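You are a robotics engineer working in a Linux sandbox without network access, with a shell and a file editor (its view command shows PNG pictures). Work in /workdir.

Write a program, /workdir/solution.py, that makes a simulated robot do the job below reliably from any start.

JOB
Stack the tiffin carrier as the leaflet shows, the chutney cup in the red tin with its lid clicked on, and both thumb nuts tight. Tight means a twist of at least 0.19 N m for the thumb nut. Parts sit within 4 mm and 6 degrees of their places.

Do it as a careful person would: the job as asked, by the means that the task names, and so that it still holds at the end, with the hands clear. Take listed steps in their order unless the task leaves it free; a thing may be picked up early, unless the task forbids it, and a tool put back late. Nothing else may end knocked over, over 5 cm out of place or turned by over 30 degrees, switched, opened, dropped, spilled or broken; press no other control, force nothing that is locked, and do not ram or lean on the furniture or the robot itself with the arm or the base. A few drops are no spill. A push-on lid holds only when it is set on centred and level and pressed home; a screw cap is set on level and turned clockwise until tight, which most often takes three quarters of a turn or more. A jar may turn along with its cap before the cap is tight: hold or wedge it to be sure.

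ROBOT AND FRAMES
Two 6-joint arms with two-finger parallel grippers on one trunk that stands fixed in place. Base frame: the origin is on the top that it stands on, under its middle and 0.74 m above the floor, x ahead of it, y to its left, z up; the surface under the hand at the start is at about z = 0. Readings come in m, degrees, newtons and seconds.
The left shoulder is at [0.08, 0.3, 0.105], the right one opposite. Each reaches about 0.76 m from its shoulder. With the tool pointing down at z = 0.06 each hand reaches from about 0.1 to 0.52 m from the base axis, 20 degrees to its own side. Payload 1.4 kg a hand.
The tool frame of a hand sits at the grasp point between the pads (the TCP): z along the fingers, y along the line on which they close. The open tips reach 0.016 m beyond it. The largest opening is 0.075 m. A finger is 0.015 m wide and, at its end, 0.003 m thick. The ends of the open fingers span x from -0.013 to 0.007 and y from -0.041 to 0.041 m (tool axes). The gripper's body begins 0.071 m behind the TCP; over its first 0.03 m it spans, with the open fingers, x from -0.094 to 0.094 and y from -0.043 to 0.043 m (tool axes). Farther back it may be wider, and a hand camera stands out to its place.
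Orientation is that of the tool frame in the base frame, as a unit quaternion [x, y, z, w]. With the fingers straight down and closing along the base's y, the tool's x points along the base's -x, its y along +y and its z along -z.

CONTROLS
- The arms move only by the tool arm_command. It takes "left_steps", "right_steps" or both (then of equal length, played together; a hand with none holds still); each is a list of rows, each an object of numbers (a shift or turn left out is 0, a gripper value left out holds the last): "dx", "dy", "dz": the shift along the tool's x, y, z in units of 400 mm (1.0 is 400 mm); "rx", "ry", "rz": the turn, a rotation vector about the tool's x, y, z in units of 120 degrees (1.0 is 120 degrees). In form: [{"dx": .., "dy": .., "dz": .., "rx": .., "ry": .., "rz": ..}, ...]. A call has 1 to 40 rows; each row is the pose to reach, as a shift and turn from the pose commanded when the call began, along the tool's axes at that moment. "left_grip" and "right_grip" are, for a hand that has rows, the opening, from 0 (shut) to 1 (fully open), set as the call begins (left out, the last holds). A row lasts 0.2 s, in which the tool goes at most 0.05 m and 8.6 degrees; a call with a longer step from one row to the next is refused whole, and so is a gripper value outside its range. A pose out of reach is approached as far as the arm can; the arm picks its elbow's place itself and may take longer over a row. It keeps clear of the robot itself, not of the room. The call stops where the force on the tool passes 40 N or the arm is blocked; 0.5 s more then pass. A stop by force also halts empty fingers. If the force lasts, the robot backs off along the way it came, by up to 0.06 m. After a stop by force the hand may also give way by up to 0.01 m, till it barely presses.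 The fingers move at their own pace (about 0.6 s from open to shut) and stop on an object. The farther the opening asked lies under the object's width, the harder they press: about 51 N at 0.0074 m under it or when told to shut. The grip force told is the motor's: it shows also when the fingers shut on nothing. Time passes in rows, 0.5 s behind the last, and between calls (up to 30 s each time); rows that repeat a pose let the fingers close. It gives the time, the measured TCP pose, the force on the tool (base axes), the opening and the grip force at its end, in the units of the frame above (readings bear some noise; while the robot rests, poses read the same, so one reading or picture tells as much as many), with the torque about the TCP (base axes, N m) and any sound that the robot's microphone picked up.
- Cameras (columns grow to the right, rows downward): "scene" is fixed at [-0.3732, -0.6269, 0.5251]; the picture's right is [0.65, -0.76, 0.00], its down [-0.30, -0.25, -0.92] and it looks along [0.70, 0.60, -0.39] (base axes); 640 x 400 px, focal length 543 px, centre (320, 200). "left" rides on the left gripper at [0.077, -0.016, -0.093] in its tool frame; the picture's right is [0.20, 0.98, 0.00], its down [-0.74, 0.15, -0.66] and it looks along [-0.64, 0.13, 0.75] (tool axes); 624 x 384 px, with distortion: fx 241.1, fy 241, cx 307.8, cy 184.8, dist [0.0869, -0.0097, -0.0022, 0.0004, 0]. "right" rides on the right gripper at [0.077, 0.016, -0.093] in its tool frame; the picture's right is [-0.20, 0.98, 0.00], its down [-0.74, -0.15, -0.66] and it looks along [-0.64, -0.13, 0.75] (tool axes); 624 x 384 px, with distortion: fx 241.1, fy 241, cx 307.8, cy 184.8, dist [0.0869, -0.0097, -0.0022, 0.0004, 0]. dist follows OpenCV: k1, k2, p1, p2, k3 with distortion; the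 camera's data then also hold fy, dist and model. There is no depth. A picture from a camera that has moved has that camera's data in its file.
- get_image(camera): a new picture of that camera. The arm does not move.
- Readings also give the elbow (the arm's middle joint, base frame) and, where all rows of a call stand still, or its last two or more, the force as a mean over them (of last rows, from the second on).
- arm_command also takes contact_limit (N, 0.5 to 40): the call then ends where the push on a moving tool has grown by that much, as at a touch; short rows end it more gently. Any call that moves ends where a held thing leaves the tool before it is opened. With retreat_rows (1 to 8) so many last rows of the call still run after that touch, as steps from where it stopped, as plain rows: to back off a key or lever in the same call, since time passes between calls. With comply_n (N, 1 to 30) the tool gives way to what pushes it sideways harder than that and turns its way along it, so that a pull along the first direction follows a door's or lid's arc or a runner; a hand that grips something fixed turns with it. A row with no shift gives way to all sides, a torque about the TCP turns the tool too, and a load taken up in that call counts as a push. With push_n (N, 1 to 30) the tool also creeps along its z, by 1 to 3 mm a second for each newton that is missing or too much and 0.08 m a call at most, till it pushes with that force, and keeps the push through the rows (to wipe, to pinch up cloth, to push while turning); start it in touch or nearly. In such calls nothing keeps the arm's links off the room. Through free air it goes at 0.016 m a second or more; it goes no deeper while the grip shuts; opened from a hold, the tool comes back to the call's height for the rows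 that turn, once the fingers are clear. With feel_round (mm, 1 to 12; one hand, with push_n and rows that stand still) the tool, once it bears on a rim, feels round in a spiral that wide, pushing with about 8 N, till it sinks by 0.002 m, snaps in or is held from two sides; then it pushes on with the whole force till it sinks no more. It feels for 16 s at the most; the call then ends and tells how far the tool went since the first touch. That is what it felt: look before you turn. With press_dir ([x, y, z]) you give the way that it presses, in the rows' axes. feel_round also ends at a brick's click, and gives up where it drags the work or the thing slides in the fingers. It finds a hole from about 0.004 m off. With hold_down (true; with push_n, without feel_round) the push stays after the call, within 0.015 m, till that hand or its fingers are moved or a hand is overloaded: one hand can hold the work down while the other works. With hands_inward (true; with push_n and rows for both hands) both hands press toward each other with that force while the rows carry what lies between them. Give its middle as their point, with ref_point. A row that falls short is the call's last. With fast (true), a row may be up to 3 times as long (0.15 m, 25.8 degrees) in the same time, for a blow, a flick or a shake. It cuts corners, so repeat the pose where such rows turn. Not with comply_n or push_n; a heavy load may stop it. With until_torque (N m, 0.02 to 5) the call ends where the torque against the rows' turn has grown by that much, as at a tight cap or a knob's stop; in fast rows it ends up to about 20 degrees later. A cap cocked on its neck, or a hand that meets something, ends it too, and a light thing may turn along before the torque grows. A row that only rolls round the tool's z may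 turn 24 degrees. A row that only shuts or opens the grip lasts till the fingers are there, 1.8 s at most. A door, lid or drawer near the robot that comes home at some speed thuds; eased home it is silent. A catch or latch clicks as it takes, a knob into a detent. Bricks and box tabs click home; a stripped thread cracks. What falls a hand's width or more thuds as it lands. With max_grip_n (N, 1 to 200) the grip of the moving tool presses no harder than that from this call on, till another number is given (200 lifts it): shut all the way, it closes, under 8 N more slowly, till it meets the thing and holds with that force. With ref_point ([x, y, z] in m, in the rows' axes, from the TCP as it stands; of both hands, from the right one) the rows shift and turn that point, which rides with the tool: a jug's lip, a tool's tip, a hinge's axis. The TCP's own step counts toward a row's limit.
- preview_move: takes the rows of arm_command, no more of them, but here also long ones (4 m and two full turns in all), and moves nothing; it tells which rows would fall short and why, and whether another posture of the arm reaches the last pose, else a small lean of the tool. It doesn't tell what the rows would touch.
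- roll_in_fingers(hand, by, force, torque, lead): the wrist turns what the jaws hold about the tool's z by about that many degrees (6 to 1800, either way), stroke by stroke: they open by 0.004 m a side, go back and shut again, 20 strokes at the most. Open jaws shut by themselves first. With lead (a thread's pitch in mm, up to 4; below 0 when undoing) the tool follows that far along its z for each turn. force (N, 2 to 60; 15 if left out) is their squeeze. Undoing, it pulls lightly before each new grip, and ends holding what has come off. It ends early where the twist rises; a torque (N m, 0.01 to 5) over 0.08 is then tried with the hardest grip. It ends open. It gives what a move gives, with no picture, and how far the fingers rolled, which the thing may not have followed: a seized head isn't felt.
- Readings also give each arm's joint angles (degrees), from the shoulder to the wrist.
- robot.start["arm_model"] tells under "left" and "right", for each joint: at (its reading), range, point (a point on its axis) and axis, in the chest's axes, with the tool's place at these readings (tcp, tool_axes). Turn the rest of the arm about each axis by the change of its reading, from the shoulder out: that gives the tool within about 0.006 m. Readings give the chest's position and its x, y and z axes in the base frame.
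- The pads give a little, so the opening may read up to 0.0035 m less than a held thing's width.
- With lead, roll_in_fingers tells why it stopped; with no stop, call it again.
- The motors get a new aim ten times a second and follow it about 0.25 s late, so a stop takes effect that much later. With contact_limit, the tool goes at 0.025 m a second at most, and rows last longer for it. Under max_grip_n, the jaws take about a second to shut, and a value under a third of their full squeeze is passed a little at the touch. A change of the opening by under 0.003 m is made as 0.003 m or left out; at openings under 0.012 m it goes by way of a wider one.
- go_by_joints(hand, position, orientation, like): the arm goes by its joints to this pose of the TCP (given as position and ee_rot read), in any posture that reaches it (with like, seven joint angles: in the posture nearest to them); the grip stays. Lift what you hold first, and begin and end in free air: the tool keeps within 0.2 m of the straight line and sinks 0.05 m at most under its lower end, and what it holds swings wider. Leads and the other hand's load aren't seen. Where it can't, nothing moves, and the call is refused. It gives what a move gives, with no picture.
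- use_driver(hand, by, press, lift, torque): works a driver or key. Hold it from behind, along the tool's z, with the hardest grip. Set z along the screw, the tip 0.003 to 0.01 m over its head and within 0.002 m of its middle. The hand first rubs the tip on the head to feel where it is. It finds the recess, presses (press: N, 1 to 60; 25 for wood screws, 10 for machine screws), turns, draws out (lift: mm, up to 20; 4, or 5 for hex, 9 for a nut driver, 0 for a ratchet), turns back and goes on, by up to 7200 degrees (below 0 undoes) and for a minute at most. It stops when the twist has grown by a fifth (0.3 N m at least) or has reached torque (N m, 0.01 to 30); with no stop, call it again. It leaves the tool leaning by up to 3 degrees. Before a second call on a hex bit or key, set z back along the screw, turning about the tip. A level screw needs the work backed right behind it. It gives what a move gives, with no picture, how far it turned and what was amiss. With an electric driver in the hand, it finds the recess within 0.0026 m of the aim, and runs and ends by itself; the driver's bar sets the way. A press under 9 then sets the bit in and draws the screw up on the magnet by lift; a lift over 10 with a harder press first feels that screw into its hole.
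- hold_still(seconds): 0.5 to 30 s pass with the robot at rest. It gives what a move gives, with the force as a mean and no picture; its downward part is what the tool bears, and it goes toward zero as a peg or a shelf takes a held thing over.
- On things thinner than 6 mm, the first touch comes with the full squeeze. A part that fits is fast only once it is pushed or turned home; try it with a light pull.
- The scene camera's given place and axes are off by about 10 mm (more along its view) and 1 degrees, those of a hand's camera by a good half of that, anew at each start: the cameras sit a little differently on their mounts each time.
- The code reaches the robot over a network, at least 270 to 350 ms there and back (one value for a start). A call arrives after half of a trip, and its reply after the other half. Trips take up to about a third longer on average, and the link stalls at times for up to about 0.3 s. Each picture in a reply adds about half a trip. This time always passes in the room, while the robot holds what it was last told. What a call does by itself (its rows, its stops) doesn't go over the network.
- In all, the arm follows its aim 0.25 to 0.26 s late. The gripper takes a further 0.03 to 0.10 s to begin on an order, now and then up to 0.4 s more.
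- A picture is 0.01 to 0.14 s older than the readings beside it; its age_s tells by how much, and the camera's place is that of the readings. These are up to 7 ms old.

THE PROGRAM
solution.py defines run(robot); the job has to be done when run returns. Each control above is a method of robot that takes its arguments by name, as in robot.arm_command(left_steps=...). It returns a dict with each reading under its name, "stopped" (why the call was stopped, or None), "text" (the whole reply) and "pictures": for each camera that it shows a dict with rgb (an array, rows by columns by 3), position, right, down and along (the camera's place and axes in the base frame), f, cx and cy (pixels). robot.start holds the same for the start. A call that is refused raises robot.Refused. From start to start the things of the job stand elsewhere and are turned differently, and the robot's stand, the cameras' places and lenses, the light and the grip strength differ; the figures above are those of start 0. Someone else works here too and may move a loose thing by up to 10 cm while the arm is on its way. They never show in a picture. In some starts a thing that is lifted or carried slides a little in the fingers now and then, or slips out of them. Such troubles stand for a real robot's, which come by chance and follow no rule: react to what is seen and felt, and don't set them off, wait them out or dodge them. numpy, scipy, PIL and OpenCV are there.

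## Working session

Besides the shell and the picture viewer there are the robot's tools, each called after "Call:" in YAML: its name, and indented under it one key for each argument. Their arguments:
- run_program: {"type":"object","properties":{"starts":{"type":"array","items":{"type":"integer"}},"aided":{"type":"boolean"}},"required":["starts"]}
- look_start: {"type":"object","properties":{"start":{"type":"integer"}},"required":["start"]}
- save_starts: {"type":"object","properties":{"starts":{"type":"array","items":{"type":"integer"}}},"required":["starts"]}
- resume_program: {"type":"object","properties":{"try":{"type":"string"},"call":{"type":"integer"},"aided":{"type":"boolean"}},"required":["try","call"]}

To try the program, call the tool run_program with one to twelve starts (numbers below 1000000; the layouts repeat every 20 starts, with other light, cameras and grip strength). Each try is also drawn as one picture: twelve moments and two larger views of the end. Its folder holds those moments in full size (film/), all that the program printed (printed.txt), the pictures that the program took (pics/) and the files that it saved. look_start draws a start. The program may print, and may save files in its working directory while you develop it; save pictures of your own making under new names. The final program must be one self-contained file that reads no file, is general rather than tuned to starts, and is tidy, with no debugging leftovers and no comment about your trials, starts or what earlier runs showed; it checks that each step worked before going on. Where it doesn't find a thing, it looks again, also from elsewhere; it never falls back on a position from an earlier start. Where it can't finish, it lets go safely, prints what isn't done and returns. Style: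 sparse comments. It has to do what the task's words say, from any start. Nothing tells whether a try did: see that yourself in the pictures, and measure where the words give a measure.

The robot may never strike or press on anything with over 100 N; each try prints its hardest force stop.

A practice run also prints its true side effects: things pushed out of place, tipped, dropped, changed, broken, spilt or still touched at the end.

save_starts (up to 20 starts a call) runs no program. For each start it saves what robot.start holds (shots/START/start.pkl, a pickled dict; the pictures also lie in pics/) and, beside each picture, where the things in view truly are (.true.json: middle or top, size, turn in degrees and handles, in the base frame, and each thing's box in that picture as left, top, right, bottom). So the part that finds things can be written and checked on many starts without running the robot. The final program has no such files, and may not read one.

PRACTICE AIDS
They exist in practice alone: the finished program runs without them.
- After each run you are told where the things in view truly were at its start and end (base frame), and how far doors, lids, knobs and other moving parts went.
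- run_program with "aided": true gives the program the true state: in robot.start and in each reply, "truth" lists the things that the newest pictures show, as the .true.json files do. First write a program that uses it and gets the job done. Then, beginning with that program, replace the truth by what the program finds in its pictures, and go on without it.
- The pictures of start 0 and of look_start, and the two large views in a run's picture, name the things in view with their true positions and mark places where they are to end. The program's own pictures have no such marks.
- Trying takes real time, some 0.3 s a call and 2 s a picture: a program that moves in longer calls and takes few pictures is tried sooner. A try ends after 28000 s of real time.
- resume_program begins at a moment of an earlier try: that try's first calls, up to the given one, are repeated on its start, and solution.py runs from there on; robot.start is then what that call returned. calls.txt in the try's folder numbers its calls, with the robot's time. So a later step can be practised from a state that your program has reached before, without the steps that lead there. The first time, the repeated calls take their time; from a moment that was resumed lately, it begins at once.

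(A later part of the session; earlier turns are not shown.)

View /workdir/tmp/a.png

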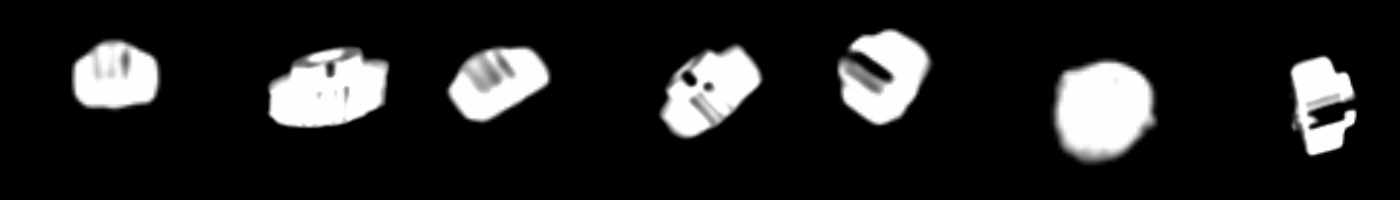

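```bash
cd /workdir; wc -l src/*.py; cat tmp/f1.txt | tail -30
```

```text
   278 src/arm.py
    99 src/dev.py
   722 src/job.py
   173 src/kin.py
   251 src/picture.py
    94 src/plan.py
   283 src/scene.py
    92 src/shapes.py
   142 src/things.py
   110 src/track.py
    23 src/x1.py
    24 src/x2.py
    28 src/x3.py
    74 src/x4.py
    64 src/x_base.py
  2457 total
The carrier is stacked and both nuts are tight.
8 sim 1013s cpu 12s [] -/1.49 1.56/6.05 -/1.49 1.64/5.84 1.16/0.98 2.37/2.54 -/0.77 -/1.41 1.27/2.06 5.95/1.58 | fs 70.0 fs 70.0 sweeps [(-0.066, -30, -90, 60), (0.066, -270, -330, 50)]
The carrier is stacked and both nuts are tight.
16 sim 1024s cpu 12s [] -/1.24 2.61/2.62 -/0.9 2.83/1.69 -/0.55 -/2.23 -/0.99 -/1.36 -/1.27 -/1.19 | fs 70.0 fs 80.0 sweeps [(-0.066, -25, -80, 60), (0.066, -280, -335, 45)]
The carrier is stacked and both nuts are tight.
16 sim 999s cpu 18s [] -/1.23 3.05/2.74 -/1.12 3.05/1.8 -/0.55 -/2.23 -/0.86 -/1.37 -/1.27 -/1.2 | fs 80.0 fs 80.0 sweeps [(-0.066, -15, -85, 60), (0.066, -285, -355, 60)]
The carrier is stacked and both nuts are tight.
12 sim 1026s cpu 25s [] -/1.09 1.5/5.61 8.81/1.49 1.14/6.44 0.68/0.77 2.27/2.54 -/0.37 15.19/- R16.16/5.33 9.39/1.26 1.27/1.49 5.14/1.31 | fs 75.0 fs 75.0 sweeps [(-0.066, -20, -105, 50), (0.066, -265, -350, 45)]
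The carrier is stacked and both nuts are tight.
7 sim 1028s cpu 28s [] -/1.39 1.81/3.6 -/7.38 R-/1.22 1.81/3.37 1.59/3.52 2.11/0.55 2.37/2.24 -/0.43 -/1.27 -/1.2 1.29/1.22 | fs 80.0 fs 80.0 sweeps [(0.066, -30, -110, 50), (-0.066, -275, -355, 45)]
```

```bash
cd /workdir; cat src/scene.py
```

```text
# ---------------------------------------------------------------- the scene

DRIFT = spread_of(0.7, 0.7, 0.15, 0.15)
JITTER = spread_of(0.1, 0.1, 0.06, 0.06)
FLOOR = spread_of(0.15, 0.15, 0.25, 0.15)
SLACK = spread_of(0.8, 0.8, 0.5, 0.5)
YAWS = np.arange(-90, 90, 2.5)


class Hand:
    def __init__(self, tracker, side, start):
        data, read = start["pictures"][side], read_pose(side, start)
        self.side, self.lens, self.mount = side, Lens(data), inv(read) @ camera_pose(data)
        self.linkage = Linkage(tracker, side, inverse(side, read))
        self.tool = Node(tracker, self.linkage, np.eye(4), DRIFT)
        self.camera = Node(tracker, self.tool, self.mount, spread_of(3.5, 7, 0.4, 0.4))
        self.opening, self.finger_fits = start[side + "_opening"], []

    def moved_to(self, q):
        keep = np.exp(-norm(q - self.linkage.q) / 60)
        self.linkage.move_to(q)
        self.tool.local = twist(keep * untwist(self.tool.local))
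        self.tool.loosen(DRIFT * np.sqrt(1 - keep ** 2), keep)

    def joints_for(self, T):
        """The joint readings at which the tool truly stands at T."""
        q = inverse(self.side, inv(self.linkage.base) @ T @ inv(self.tool.local))
        return q - self.linkage.bend(q - self.linkage.errors[:6])

    def pose_at(self, q):
        return self.linkage.base @ forward(self.side, q + self.linkage.bend(q)) @ self.tool.local


class Thing(Node):
    """A part; mark is the height of its plainest outline, and it can come to rest tipped by the angles in falls."""

    def __init__(self, tracker, name, shape, radius, height, mark, weight, eared=True, falls=()):
        super().__init__(tracker, None, np.eye(4), FLOOR)
        self.name, self.shape, self.radius, self.height, self.mark = name, shape, radius, height, mark
        self.weight, self.eared, self.floor = weight, eared, 0.0 if name == "frame" else TRAY
        self.known, self.tumbled, self.misses, self.votes = False, False, 0, np.zeros(len(YAWS))
        self.rests = [np.eye(4)] + [raised(turn("x", a), -apply(turn("x", a), shape.points)[:, 2].min()) for a in falls]
        edge = shape.points[::len(shape.points) // 50 + 1]
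        self.balls = np.c_[edge, np.full(len(edge), 0.002)]

    def held(self):
        return self.parent is not None and not isinstance(self.parent, Thing)

    def lose(self):
        self.attach(None)
        self.known, self.tumbled = False, True

    def leeway(self):
        """How far it may have slid in the fingers or been pushed without anyone knowing."""
        if self.held() or self.tumbled:
            return spread_of(2.5, 2.5, 3.5, 4 * self.eared)
        return spread_of(2.5, 0.5, 0.4, 3 * self.eared)

    def yaw_known(self):
        rivals = np.abs(wrap(YAWS - YAWS[self.votes.argmax()], 180)) > 10
        return not self.eared or self.name == "handle" or self.votes.max() - self.votes[rivals].max() > 12

    def template(self, rest):
        """The outline that gives it away from above: its points, normals and height, and the yaws to try."""
        if tilt_of(rest) > 1:
            eye = apply(inv(rest), UP)
            points, tangents, _ = self.shape.outline(eye)
            along = tangents @ rest[:2, :3].T
            shown = np.flatnonzero(~self.shape.hides(points, eye) & (norm(along, axis=1) > 0.4 * norm(tangents, axis=1)))
            shown = shown[::len(shown) // 60 + 1]
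            points = apply(rest, points[shown])
            return points[:, :2], along[shown, ::-1] * (1, -1), points[:, 2].mean(), range(0, 360, 5 if self.eared else 20)
        if self.name == "handle":
            points = [(x, y) for x in np.linspace(-0.074, 0.074, 20) for y in (-0.0108, 0.0108)]
            points += [(x, y) for x in (-0.078, 0.078) for y in np.linspace(-0.007, 0.007, 6)]
            return np.array(points), np.repeat([(0, 1), (1, 0)], (40, 12), 0), self.mark, range(0, 180, 5)
        a = np.arange(40) * np.pi / 20
        normals = np.c_[np.cos(a), np.sin(a)]
        return normals * self.radius, normals, self.mark, [0]


class Scene:
    def __init__(self, start):
        self.tracker = tracker = Tracker()
        self.hands = {side: Hand(tracker, side, start) for side in SIDES}
        self.tins = [Thing(tracker, colour + " tin", tin_shape(colour), TIN_RADIUS, TIN_HEIGHT, TIN_HEIGHT, 0.9)
                     for colour in ("green", "blue", "yellow", "red")]
        self.cap = Thing(tracker, "cup lid", cap_shape(), CAP_RADIUS, CAP_HEIGHT, CAP_HEIGHT, 0.05, False)
        self.frame = Thing(tracker, "frame", frame_shape(), 0.057, ROD_TOP, 0.0083, 2.0)
        self.lid = Thing(tracker, "tiffin lid", lid_shape(), 0.0553, 0.0251, 0.0086, 0.7)
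        self.handle = Thing(tracker, "handle", handle_shape(), 0.03, 0.041, 0.004, 0.5, True, [97])
        self.cup = Thing(tracker, "chutney cup", cup_shape(), CUP_RADIUS, CUP_HEIGHT, CUP_HEIGHT, 0.2, False, [90])
        self.nuts = [Thing(tracker, name + " thumb nut", nut_shape(), NUT_RADIUS, NUT_HEIGHT, NUT_HEIGHT, 0.2, False, [36, 90, 180])
                     for name in ("first", "second")]
        self.things = self.tins + [self.cap, self.lid, self.frame, self.handle, self.cup] + self.nuts
        self.album, self.focus, self.homes, self.limits = [], [], {}, (np.inf, np.inf)

    def loose(self):
        return [thing for thing in self.things if thing.known and thing.parent is None]

    def stack(self):
        return [thing for thing in self.things if thing.parent is self.frame and thing.eared]

    def near(self):
        """The things that matter to the work in hand."""
        return [thing for thing in self.things if thing in self.focus + [self.frame] + self.stack()[-2:]]

    def read(self, reading):
        for side, hand in self.hands.items():
            hand.moved_to(inverse(side, read_pose(side, reading)))
            hand.opening = reading[side + "_opening"]

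    def room(self, balls, skip=()):
        """For each ball, the way to the table, the camera pole, the nearest thing or what stands behind the things."""
        x, y, z, radius = np.moveaxis(balls, -1, 0)
        floor = min([TRAY] + [max(apply(thing.pose(), thing.shape.points)[:, 2].min(), 0) for thing in skip])
        limit = np.where(y > self.frame.pose()[1, 3] - 0.1, *self.limits)
        behind = np.maximum(limit + 0.3 * z - x, z - 0.29)
        room = np.minimum.reduce([z - floor, np.hypot(x, y) - 0.065, behind]) - radius
        for thing in self.things:
            if (thing.known or thing is self.frame) and thing not in skip and not thing.held():
                T = thing.pose()
                near = (np.hypot(x - T[0, 3], y - T[1, 3]) < 0.12 + radius) & (z < T[2, 3] + thing.height + 0.04 + radius)
                room[near] = np.minimum(room[near], thing.shape.distance(apply(inv(T), balls[near][:, :3])) - radius[near])
        return room

    def fence(self):
        """Note where things lie, and keep the arms from going beyond them, where the leaflet stands."""
        for thing in self.loose():
            if thing.pose()[2, 3] < 0.02:
                self.homes[tuple(thing.pose()[:2, 3].round(2))] = thing.radius
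        x, y = np.array([(0.35, 1.0)] + [(x + radius, y) for (x, y), radius in self.homes.items()]).T
        self.limits = x[y > self.frame.pose()[1, 3] - 0.15].max() + 0.02, x.max() + 0.06

    def place(self, picture):
        """Where the picture's camera and the two hands were, by what is known of the arms now."""
        tools = {side: hand.pose_at(picture.joints[side]) for side, hand in self.hands.items()}
        picture.camera = tools[picture.side] @ self.hands[picture.side].camera.local
        picture.hands = [(picture.shapes[side], inv(picture.camera) @ tools[side]) for side in SIDES]

    def match(self, picture, thing, T, cov, **options):
        back, others = inv(picture.camera), list(picture.hands)
        for other in self.things:
            D = back @ other.pose()
            if other is not thing and other.known and unit(D[:3, 3]) @ unit((back @ T)[:3, 3]) > 0.4:
                others.append((other.shape, D))
        return Match(picture, thing.shape, back @ T, cov + np.diag(FLOOR ** 2), others, **options)

    def fit_fingers(self, picture, hand):
        """The fingers in the picture tell how the camera sits on the hand."""
        state = "open" if hand.opening > 0.07 else "shut" if hand.opening < 0.001 else None
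        if state and hand.finger_fits.count(state) < 2 and not any(t.parent is hand.tool for t in self.things):
            hand.finger_fits.append(state)
            C, G = hand.tool.seen_from(hand.camera)
            match = Match(picture, picture.shapes[hand.side], C, G @ self.tracker.cov @ G.T + np.diag(FLOOR ** 2), [])
            debug("fingers", picture, None, match)
            if match.quality > 0.6:
                self.tracker.absorb_match(G, match, spread_of(0.2, 0.3, 0.15, 0.15))

    def see(self, side, data, things):
        """Take in a picture of a hand's camera; returns the things that it shows where they were expected."""
        hand, picture = self.hands[side], Picture(data)
        hand.moved_to(inverse(side, camera_pose(data) @ inv(hand.mount)))
        hand.tool.loosen(JITTER)
        picture.side, picture.joints = side, {s: other.linkage.q for s, other in self.hands.items()}
        picture.shapes = {s: hand_shape(s, other.opening) for s, other in self.hands.items()}
        self.album = self.album[-11:] + [picture]
        self.fit_fingers(picture, hand)
        return [thing for thing in things if thing.known and self.track(picture, thing)]

    def review(self, things, pictures):
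        """Track things through earlier pictures, taken since they last moved."""
        now = {side: hand.linkage.q for side, hand in self.hands.items()}
        for picture in pictures:
            self.hands[picture.side].moved_to(picture.joints[picture.side])
            for thing in things:
                if thing.known:
                    self.track(picture, thing)
        for side, hand in self.hands.items():
            hand.moved_to(now[side])

    def track(self, picture, thing):
        self.place(picture)
        C, G = thing.seen_from(self.hands[picture.side].camera)
        if norm(C[:3, 3]) > 0.55:
            return False
        cov = 1.5 * G @ self.tracker.cov @ G.T + np.diag(SLACK ** 2)
        match = self.match(picture, thing, thing.pose(), cov, hops=4 if thing in self.focus else 1)
        if thing in self.focus:
            bold = self.match(picture, thing, thing.pose(), cov + np.diag(thing.leeway() ** 2), hops=8)
            if bold.score() > match.score() + 3 + 0.02 * match.amount and bold.quality > 0.5:
                if bold.twist @ match.prior @ bold.twist > 10:
                    debug("jump", picture.side, thing.name, six(twist(bold.twist)), round(match.quality, 2), round(bold.quality, 2))
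                    thing.loosen(thing.leeway())
                match = bold
        debug("track", picture, thing, match)
        if match.amount < 8 or match.quality < 0.45 or match.surprise > 30:
            thing.misses += match.amount > 15 and match.quality < 0.4
            return False
        self.tracker.absorb_match(G, match, FLOOR)
        thing.misses = 0
        if not thing.yaw_known():
            self.place(picture)
            thing.votes = thing.votes + self.yaw_support(picture, thing, thing.pose())
            change = wrap(YAWS[thing.votes.argmax()] - yaw_of(thing.pose()), 180)
            if abs(change) > 3:
                thing.local = thing.local @ turn("z", change)
                thing.loosen(spread_of(0.3, 0, 0, 3), np.r_[np.ones(5), 0])
        return True

    def yaw_support(self, picture, thing, T):
        """How well the picture shows the ears of a thing that lies at T, for each of YAWS."""
        support = []
        for yaw in YAWS:
            C = inv(picture.camera) @ T @ turn("z", yaw - yaw_of(T))
            points, normals, weights = picture.trace(thing.shape, C, picture.hands, beyond=0.058)
            pixels = picture.project(apply(C, points))
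            support.append(sum(picture.edges.support(pixels, normals, reach) for reach in (1, 3)) @ weights)
        return np.array(support)

    def candidates(self, picture, thing, rest, floor):
        """The likeliest poses of a thing that lies on a floor in one of its attitudes."""
        points, normals, height, yaws = thing.template(rest)
        plan, pad = picture.plan_view(floor + height), 45
        padded, (rows, columns) = np.pad(plan, ((0, 0), (pad, pad), (pad, pad))), plan.shape[1:]
        best, which = np.zeros((2, rows, columns), np.int16)
        for yaw in yaws:
            R, score = turn("z", yaw)[:2, :2], np.zeros_like(best)
            for k, (u, v) in zip(bin_of(normals @ R.T), np.round(points @ R.T / CELL).astype(int) + pad):
                score += padded[k, v:v + rows, u:u + columns]
            best, which = np.maximum(best, score), np.where(score > best, yaw, which)
        if floor > TRAY:
            best *= norm(GRID - self.frame.pose()[:2, 3], axis=2) < 0.06
        peaks = np.argwhere((best == ndimage.maximum_filter(best, 9)) & (best > 12 * len(points)))
        rivals = [other for other in self.things if other.known and other is not thing and not other.held()
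                  and (other.parent is None and floor <= TRAY or other.radius == thing.radius)]
        share, found = 0.3 if thing.tumbled else 0.8, []
        for v, u in peaks[np.argsort(-best[tuple(peaks.T)])][:40]:
            T = standing(*GRID[v, u], floor, which[v, u]) @ rest
            if (all(norm((other.pose() - T)[:2, 3]) > share * (other.radius + thing.radius) for other in rivals)
                    and picture.colour_match(thing.shape, inv(picture.camera) @ T, []) > 0.3):
                found.append(T)
        return found[:4]

    def places(self, picture, thing):
        """Where the picture suggests that a thing lies; one that has fallen may have tipped, or lie on the stack."""
        if not thing.tumbled:
            return self.candidates(picture, thing, np.eye(4), thing.floor)
        floors = [TRAY / 2] + [top.pose()[2, 3] + TIN_FLOOR for top in self.stack()[:5][-1:] if not thing.eared]
        return [T for floor in floors for rest in thing.rests for T in self.candidates(picture, thing, rest, floor)]

    def find(self, thing, pictures, least=0.0, guesses=()):
        """Search the pictures for a thing that lies loose; all that show a place have a say on it."""
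        camera, found = self.hands[pictures[-1].side].camera.jacobian(), []
        tilt = 0.5 + deg(np.sqrt(np.trace((camera @ self.tracker.cov @ camera.T)[3:, 3:]) / 3))
        spread, reach = spread_of(4 * tilt, 3 * tilt, tilt, 4 if thing.eared else 0.5), 4
        if thing.tumbled:
            spread, reach = spread_of(4 * tilt, 4 * tilt, 8, 8 if thing.eared else 0.5), np.inf
        cov = np.diag(spread ** 2)
        for picture in pictures:
            self.place(picture)
        for picture in pictures:
            for T in list(guesses) + self.places(picture, thing):
                if any(gap(T, other)[0] < 0.008 and T[:3, 2] @ other[:3, 2] > 0.95 for _, other in found):
                    continue
                match = self.match(picture, thing, T, cov, reach=reach)
                if thing.eared and thing is not self.handle and match.quality > 0.25:
                    T = T @ turn("z", YAWS[self.yaw_support(picture, thing, picture.camera @ match.pose()).argmax()] - yaw_of(T))
                    match = self.match(picture, thing, T, cov, reach=reach)
                if match.amount > 10 and match.quality > 0.5 and match.colour > 0.5:
                    if thing.tumbled:
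                        T = picture.camera @ match.pose()
                    views = [match] + [self.match(p, thing, T, cov) for p in pictures if p is not picture]
                    found.append((sum(view.evidence() for view in views), T))
                    debug("find", picture, thing, match, T, found[-1][0])
        evidence, T = max(found, key=lambda f: f[0], default=(0, None))
        if evidence > least:
            up = 0.3 if thing is self.frame else 2.5 if self.homes else 1
            thing.reset(None, T, spread / 1.5 if thing.tumbled else spread_of(5 * tilt, up, 0.4, 4 if thing.eared else 0.5))
            thing.known, thing.misses, thing.votes = True, 0, np.zeros(len(YAWS))
        return evidence > least
```

```bash
cd /workdir; cat src/job.py | sed -n 1,370p
```

```text
# ---------------------------------------------------------------- steps

OVER_RODS = ROD_TOP + 0.012


class Step:
    """A thing to set on a base: at x and the height seat in the base's frame, first able to touch it at the height mouth."""

    def __init__(self, thing, hold, base, seat, mouth, eye=0.0, x=0.0, thread=0.0):
        self.thing, self.hold, self.base, self.seat, self.mouth, self.x, self.thread = thing, hold, base, seat, mouth, x, thread
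        self.keys = np.array([(-ROD, 0, eye), (ROD, 0, eye)] if thing.eared else [(0, 0, eye)])
        self.spins = np.arange(0, 360, 180 if thing.eared else 7.5)
        self.spin, self.fumbles, self.tried, self.redo, self.peak = 0.0, 0, dict.fromkeys(SIDES, 0), False, 0.0

    def place(self, height, spin=None):
        return self.base.pose() @ shift(self.x, 0, height) @ turn("z", self.spin if spin is None else spin)

    def tool(self, height, spin=None):
        return self.place(height, spin) @ inv(self.thing.local)

    def top(self):
        return OVER_RODS - self.base.pose()[2, 3]

    def strain(self, arm, tools):
        """The strain of setting the thing in place, by turn along the first axis; a nut needs room to turn on."""
        cost = strain(arm, tools, self.top() - self.seat, self.hold.loose, [self.thing])
        return cost + sum(np.minimum(np.roll(cost, k, 0), 3) / 6 for k in range(1, 9) if self.thread)

    def marks(self):
        """Points of the thing, and of what is under it, that a camera should see."""
        if self.thing.eared:
            eye = self.keys[0, 2]
            return np.array([(s * x, 0, z) for s in (-1, 1) for x, z in ((ROD, eye - 0.02), (ROD + 0.014, eye + 0.003))])
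        r = self.thing.radius + 0.002
        return np.array([(r, 0, -0.005), (-r, 0, -0.005), (0, r, self.thing.height), (0, -r, self.thing.height)])

    def offsets(self):
        """How far the thing's key points lie beside their places, and at which heights the thing stands there."""
        x, y, z = apply(inv(self.place(0)) @ self.thing.pose(), self.keys).T
        return np.hypot(np.abs(x) - np.abs(self.keys[:, 0]), y), z - self.keys[:, 2]

    def nearest_seat(self):
        """The pose in the base's frame that the thing has if it is in place."""
        local = inv(self.base.pose()) @ self.thing.pose()
        height, yaw = np.clip(local[2, 3], self.seat - self.thread, self.seat), yaw_of(local)
        return standing(self.x, 0, height, yaw - wrap(yaw, 180) * self.thing.eared)

    def seated(self):
        (beside, heights), seat = self.offsets(), self.nearest_seat()
        limit, tilt = (0.008, 20) if self.thread else (0.0035 if self.thing.eared else 0.0025, 5)
        return (beside.max() < limit + 0.0005 and np.abs(heights - seat[2, 3]).max() < limit
                and tilt_of(inv(self.base.pose()) @ self.thing.pose()) < tilt)

    def sure(self):
        """Whether the height and the tilt of the thing on its base are known well enough to judge them."""
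        G = self.thing.seen_from(self.base)[1]
        return (np.diag(G @ self.thing.tracker.cov @ G.T) < spread_of(*((3, 3, 6, 360) if self.thread else (2, 1.2, 1.6, 360))) ** 2).all()


def leaflet(scene):
    frame, red = scene.frame, scene.tins[3]
    steps = [Step(tin, by_wall(), frame, 0.005 + i * TIN_PITCH, ROD_TOP - TIN_EYE, TIN_EYE) for i, tin in enumerate(scene.tins)]
    steps += [Step(scene.cup, by_sides(CUP_RADIUS, 0.011, 0.012, 0.008, 15), red, 0.0088, 0.0146),
              Step(scene.cap, by_sides(CAP_RADIUS, 0.0015, 0.005, 0.008, 20), scene.cup, 0.018, CUP_HEIGHT),
              Step(scene.lid, by_sides(0.0105, 0.0105, 0.018, 0.009, 200), frame, 0.173, ROD_TOP - 0.006, 0.006),
              Step(scene.handle, by_bar(), frame, 0.198, ROD_TOP)]
    return steps + [Step(nut, by_sides(NUT_RADIUS, 0.002, 0.009, 0.008, 30), frame, NUT_START, ROD_TOP, 0, x, NUT_START - NUT_SEAT)
                    for nut, x in zip(scene.nuts, (-ROD, ROD))]


# ---------------------------------------------------------------- turning the nuts

NUT_OPEN, NUT_PINCH = 0.038, 0.024
FIRM, SURPLUS = 0.22, 0.07  # N m: a nut is tight once its twists have passed FIRM by SURPLUS in all


class Winder:
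    """A hand that turns a nut clockwise about its rod, from the heading first to the heading last."""

    def __init__(self, arm, step, style, first, last):
        self.arm, self.step, self.style, self.first, self.last = arm, step, style, first, last
        self.sweep, self.home, self.friction = first - last, self.centre(), 0.0

    def heading(self):
        return self.first + wrap(yaw_of(self.arm.pose() @ inv(self.style)) - self.first)

    def height(self):
        return self.step.offsets()[1][0]

    def centre(self):
        return self.step.place(max(self.height(), NUT_SEAT))[:3, 3]

    def poses(self, headings):
        return shift(*self.centre()) @ turn("z", headings) @ self.style

    def backed(self, by):
        return self.poses((self.first + self.last) / 2) @ shift(0, 0, -by)

    def pull(self):
        """A shift of the hand that steers the carrier back to where it stood."""
        return np.clip(0.5 * (self.home - self.centre()), -0.004, 0.004) * (1, 1, 0)

    def twist(self):
        """The torque with which the nut resists: what is read about its axis, less the joints' friction."""
        torque, force = (self.arm.reading[self.arm.side + name] for name in ("_torque", "_contact_force"))
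        return torque[2] + np.cross((turn("z", self.heading()) @ self.style)[:3, 3], force)[2] - self.friction

    def next_angle(self):
        return min(np.clip((FIRM + SURPLUS - self.step.peak) / 0.008, 8, 36), self.heading() - self.last)

    def turned(self, angle):
        nut = self.step.thing
        nut.local = raised(nut.local, -angle / 360 * THREAD_PITCH)
        nut.loosen(spread_of(0, angle / 900, 0, 0))


def stroke(ends, opening, rate, pulls=None):
    """Set the fingers to the opening, then turn each winder to its end, by about rate degrees a row."""
    rows = int(max(abs(end - winder.heading()) for winder, end in ends.items()) / rate)
    shares, aims = np.cumsum(np.r_[0, 0, 0.5, np.ones(rows), 0.5, 0]) / (rows + 1), {}
    for winder, end in ends.items():
        poses = winder.poses(end + (winder.heading() - end) * (1 - shares))
        if pulls:
            poses = shift(*np.outer(pulls[winder], np.minimum(3 * shares, 1))) @ poses
        aims[winder.arm] = winder.arm.aims(winder.arm.joints_for(poses))
    send(aims, opening)


def plunge(winders, start, end):
    """Move the hands along their fingers, from one distance off their nuts to another."""
    distances = np.r_[np.linspace(start, end, 6)[1:], end, end]
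    send({w.arm: w.arm.aims(w.arm.joints_for(np.array([w.backed(d) for d in distances]))) for w in winders}, NUT_OPEN)


def widest_sweeps(arms, steps, spare):
    """A winder for each nut, with the widest sweeps that keep the hands clear of each other, less a spare share at each end."""
    leans, headings, options = np.flatnonzero(LEANS >= 10), -np.arange(0, 360, 5.0), []
    styles = raised(steps[0].hold.poses[0, leans], 0.0015)
    for pair in (steps, steps[::-1]):
        able, balls = [], []
        for arm, step in zip(arms, pair):
            poses = shift(*step.place(NUT_SEAT)[:3, 3]) @ turn("z", headings[:, None]) @ styles
            able.append(strain(arm, poses, step.thread, NUT_OPEN, [step.thing]) < 3)
            balls.append(arm.balls(arm.hand.joints_for(poses[able[-1]]), NUT_OPEN))
        free = np.zeros(able[0].shape + able[1].shape, bool)
        for (i, a), first in zip(np.argwhere(able[0]), balls[0]):
            free[i, a][able[1]] = apart(balls[1], first).min(1) > BERTH + 0.005
        for sweep in range(5, 115, 5):
            free = free & np.roll(free, -1, 0)
            free = free & np.roll(free, -1, 2)
            if free.any():
                i, a, j, b = min(np.argwhere(free), key=lambda k: k[1] ** 2 + k[3] ** 2)
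                options.append((sweep - a - b, [Winder(arm, step, styles[style], *(headings[k] - sweep * np.array([spare, 1 - spare])))
                                                for arm, step, style, k in zip(arms, pair, (a, b), (i, j))]))
    if not options:
        raise Setback("the hands can't get at both nuts")
    return max(options, key=lambda option: option[0])[1]


# ---------------------------------------------------------------- the job

# joint readings of the left arm that overlook its side of the table
OVERVIEWS = np.array([(0, -15, 85, 82, 0, 0), (-25, -15, 85, 82, 0, 0), (30, -20, 87, 82, 30, -100),
                      (0, -15, 85, 82, 35, -100), (-15, -10, 85, 82, -35, 100), (-42, -5, 85, 80, -35, 100)], float)
SPOTS = np.array([(x, y, 0) for x in (0.19, 0.34, 0.49) for y in np.linspace(-0.54, 0.54, 7)])
CROSS = np.array([(1, 0, 0), (0, 1, 0), (-1, 0, 0), (0, -1, 0)])


class Unfinished(Exception):
    """The job can't go on."""


class Job:
    def __init__(self, robot):
        self.robot, self.scene = robot, Scene(robot.start)
        self.arms = left, right = [Arm(robot, self.scene, side) for side in SIDES]
        left.other, right.other = right, left
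        self.steps, self.attempt = leaflet(self.scene), 0

    # ---- looking

    def look(self, arm, things=None):
        """Take a picture and return the things that it shows; loose ones that have left their places are sought in it."""
        scene, things = self.scene, things or self.scene.near()
        seen = arm.look(things)
        for thing in scene.loose():
            loaded = any(other.parent is thing for other in scene.things)
            if thing in things and thing.misses and not loaded and scene.find(thing, scene.album[-1:], 0.7):
                debug("refound", thing.name, est(thing), tru(thing))
                if scene.track(scene.album[-1], thing):
                    seen.append(thing)
                if scene.homes:
                    scene.fence()
        return seen

    def survey(self):
        scene = self.scene
        for arm in self.arms:
            arm.play(line(arm.q, np.array([0, -5, 95, 82, 0, 0]), 0.025))
        for i, view in enumerate(OVERVIEWS):
            for arm in self.arms:
                with suppress(Setback):
                    arm.travel(view * MIRROR[arm.side], 0.0 if i == 1 else WIDEST)
                    self.look(arm, scene.things)
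                    for thing in scene.tins + [scene.lid, scene.frame]:
                        if not thing.known and scene.find(thing, scene.album[-1:], 0.7):
                            scene.track(scene.album[-1], thing)
            if i == 4:
                self.arms[1].travel(self.arms[1].rest)
        for thing in scene.things:
            if not thing.known:
                scene.find(thing, scene.album)
        scene.review(scene.things, scene.album)
        scene.fence()

    def post(self, arm, targets, known, blinds=(), **options):
        """Post a hand where it adds most to what is known of the targets; returns what is known then."""
        blinds = list(blinds) + [(thing.shape, thing.pose()) for thing in self.scene.stack()[3:4]]
        with suppress(Blocked):
            arm.travel(vantage(arm, targets, blinds, known, **options))
        return 0.7 * known + sight(targets, *in_view(arm, arm.pose()[None], targets, blinds))

    def search(self, thing, guesses=()):
        """Look over the table from above, first where the thing was last, and check a find from a second side."""
        scene, last = self.scene, thing.pose()[:3, 3] * (1, 1, 0)
        spots = sorted(SPOTS, key=lambda spot: norm(spot - last))
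        if last.any():
            spots = [guess[:3, 3] for guess in guesses[:1]] + [last] + spots
        for second_choice in (0, -1):
            for spot in spots:
                arm = sorted((arm for arm in self.arms if not arm.held()), key=lambda arm: norm(spot - arm_root(arm.side)))[second_choice]
                if norm(spot[:2] - arm.other.pose()[:2, 3]) < 0.25 and not arm.other.held():
                    arm.other.travel(arm.other.rest)
                self.post(arm, spot + 0.1 * CROSS, 0.0, steep=0.9)
                self.look(arm, scene.things)
                if scene.find(thing, scene.album[-1:], 0.2, guesses):
                    targets = thing.pose()[:3, 3] + (thing.radius + 0.01) * CROSS + 0.01 * UP
                    self.post(arm, targets, 3 * sight(targets, *in_view(arm, arm.pose()[None], targets, [])), steep=0.6)
                    thing.known = False
                    self.look(arm, scene.things)
                    if scene.find(thing, scene.album[-2:], 1.0, guesses):
                        scene.review([thing], scene.album[-2:])
                        debug("refound", thing.name, est(thing), tru(thing))
                        return scene.fence()
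        raise Unfinished("the %s can't be found" % thing.name)

    def watch(self, arm):
        """Look how the thing lies in the hand."""
        thing = arm.held()
        thing.loosen(spread_of(0.2, 0.2, 0.2, 0.2 * thing.eared))
        seen = self.look(arm)
        if thing not in seen:
            thing.loosen(spread_of(5, 5, 7, 7 * thing.eared))
            self.scene.track(self.scene.album[-1], thing)
            debug("unseen", thing.name, thing.misses)
        return seen

    def inspect(self, arm, step):
        """Look with both hands; returns whether they see the carrier."""
        seen = self.watch(arm) + self.look(arm.other)
        debug("inspect", arm, step)
        return any(thing is not step.thing for thing in seen)

    def assist(self, arm, step, known):
        """Post the other hand to watch a thing go in."""
        poised, tool = step.place(step.mouth + 0.005), step.tool(step.mouth + 0.005)
        marks, blinds = apply(poised, step.marks()), [(step.thing.shape, poised)]
        if known is None:
            stacked = [(thing.shape, thing.pose()) for thing in self.scene.stack()[3:4]]
            eyes, seen = in_view(arm, tool[None], marks, blinds + stacked)
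            known = 0.5 * sight(marks, eyes, seen) + np.diag([0, 0, 0, 1e4 * (not step.thing.eared)])
            if step.thread:
                across = unit(np.cross(UP, eyes[0] - marks[0]))
                known = np.diag([0, 0, 0, 1e4]) + 150 * np.outer(np.r_[across, 0], np.r_[across, 0])
        blinds.append((hand_shape(arm.side, arm.hand.opening), tool))
        return self.post(arm.other, marks, known, blinds, avoid=self.shaft(arm, step))

    def confirm(self, step):
        """Make sure that the thing sits in its place, looking from other sides while in doubt."""
        thing, known, sightings = step.thing, 0.0, 0
        for k in range(5):
            arm = sorted(self.arms, key=lambda arm: gap(arm.pose(), thing.pose())[0])[::-1][k > 2]
            if k:
                known = self.post(arm, apply(step.place(step.seat), step.marks()), known, [(thing.shape, thing.pose())])
                thing.loosen(spread_of(1, 2, 2, 1) * (not step.seated()))
            sightings += thing in self.look(arm)
            debug("inspect", arm, step)
            if sightings and step.seated() and (step.sure() or sightings > 2):
                thing.attach(step.base)
                thing.tumbled = False
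                spread = spread_of(0.3, 5, 1, 90) if step.thread else spread_of(1, 0.7, 0.7, 1 if thing.eared else 90)
                return self.scene.tracker.assume(thing, step.base, step.nearest_seat(), spread)
        thing.lose()
        thing.known = sightings > 1
        raise Setback("the %s isn't in its place" % thing.name)

    # ---- taking

    def lift(self, thing):
        """How far a thing has to rise from where it lies before it can travel."""
        on_frame = norm((thing.pose() - self.scene.frame.pose())[:2, 3]) < 0.08
        return max(OVER_RODS - thing.pose()[2, 3], 0.035) if on_frame else HOVER - thing.height

    def taking(self, arm, step):
        """The cost of each of the ways to take the thing where it lies."""
        thing, hold = step.thing, step.hold
        cost = strain(arm, thing.pose() @ hold.poses, self.lift(thing), hold.gape, [thing]) + (hold.awkward / 50) ** 2
        cost += ((-SIGN[arm.side] * thing.pose()[1, 3] - 0.03).clip(0) / 0.1) ** 2
        if thing.eared:
            seen = in_view(arm, hold.poses.reshape(-1, 4, 4), step.marks(), [(thing.shape, np.eye(4))])[1]
            cost += 1 - seen.mean(1).reshape(cost.shape)
        return cost

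    def choose(self, step):
        """The cost, arm and hold that suit best both where the thing lies and where it goes; failed ones count less."""
        options = []
        for arm in self.arms:
            give = step.strain(arm, step.place(step.seat, 0) @ step.hold.poses)
            cost = self.taking(arm, step) + np.min([np.roll(give, -round(spin * len(give) / 360), 0) for spin in step.spins], 0)
            again = max(step.tried[arm.side] - 1, 0)
            best = (cost + RANDOM.uniform(0, again, cost.shape)).argmin()
            options.append((cost.flat[best] + again, cost.flat[best], arm, step.hold.poses.reshape(-1, 4, 4)[best]))
        debug("choose", step.thing.name, [round(o[0], 2) for o in options])
        return min(options, key=lambda option: option[0])[1:]

    def berths(self, thing):
        """Poses in which a thing can be set down where things have lain, and how ill each suits for taking it again."""
        others = [other for other in self.scene.loose() if other is not thing]
        spots = [spot for spot, radius in self.scene.homes.items() if radius >= thing.radius
                 and all(norm(other.pose()[:2, 3] - spot) > other.radius + thing.radius + 0.01 for other in others)]
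        spots = sorted(spots, key=lambda spot: norm(np.subtract(spot, (0.33, 0))))[:4]
        poses = np.reshape([standing(*spot, TRAY, yaw) @ rest for spot in spots for yaw in range(0, 360, 30) for rest in thing.rests], (-1, 4, 4))
        tight = self.scene.room(placed(thing.balls, raised(poses, 0.012)), [thing]).min(1) < 0.004
        return poses, 3 * (1 - poses[:, :3, 2] @ (-0.3, 0, 1)) + ((poses[:, :2, 3] - (0.33, 0)) ** 2).sum(1) / 0.25 ** 2 + 10 * tight

    def relay(self, step):
        """The cost, arm and hold to move a thing that lies badly to a better berth."""
        (berths, unfit), options = self.berths(step.thing), []
        for arm in self.arms:
            take = self.taking(arm, step).ravel()
            some = np.argsort(take + RANDOM.uniform(0, 3, take.shape))[:100]
            grasps = step.hold.poses.reshape(-1, 4, 4)[some]
            cost = take[some] + (unfit[:, None] + strain(arm, berths[:, None] @ grasps, 0.06, step.hold.loose, [step.thing])).min(0, initial=np.inf)
            options.append((cost.min(), arm, grasps[cost.argmin()]))
        debug("relay", step.thing.name, [round(o[0], 2) for o in options])
        return min(options, key=lambda option: option[0])

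    def column(self, arm, low, height, opening):
        return arm.balls(arm.joints_for(raised(low, np.linspace(0, height, 5))), opening).reshape(-1, 4)

    def shaft(self, arm, step):
        return self.column(arm, step.tool(step.seat), step.top() - step.seat, step.hold.loose)

    def make_way(self, arm, top, column, opening=None):
        """Travel to the top of a column, after the other arm has left it and the way there."""
        other = arm.other
        if apart(other.balls(other.q), column).min() > MARGIN + BERTH:
            with suppress(Blocked):
                return arm.travel(arm.joints_for(top), opening)
        other.travel(other.rest)
        arm.travel(arm.joints_for(top), opening)

    def pick(self, arm, step, grasp):
        thing, hold, lift = step.thing, step.hold, self.lift(step.thing)
        low, step.tried[arm.side] = thing.pose() @ grasp, step.tried[arm.side] + 1
        self.make_way(arm, raised(drawn_off(low, 0.03), lift - 0.03), self.column(arm, low, lift, hold.gape), hold.gape)
        thing.loosen(spread_of(1.5, 0, 0, 1.5 * thing.eared))
        if thing not in self.look(arm, self.scene.things):
```

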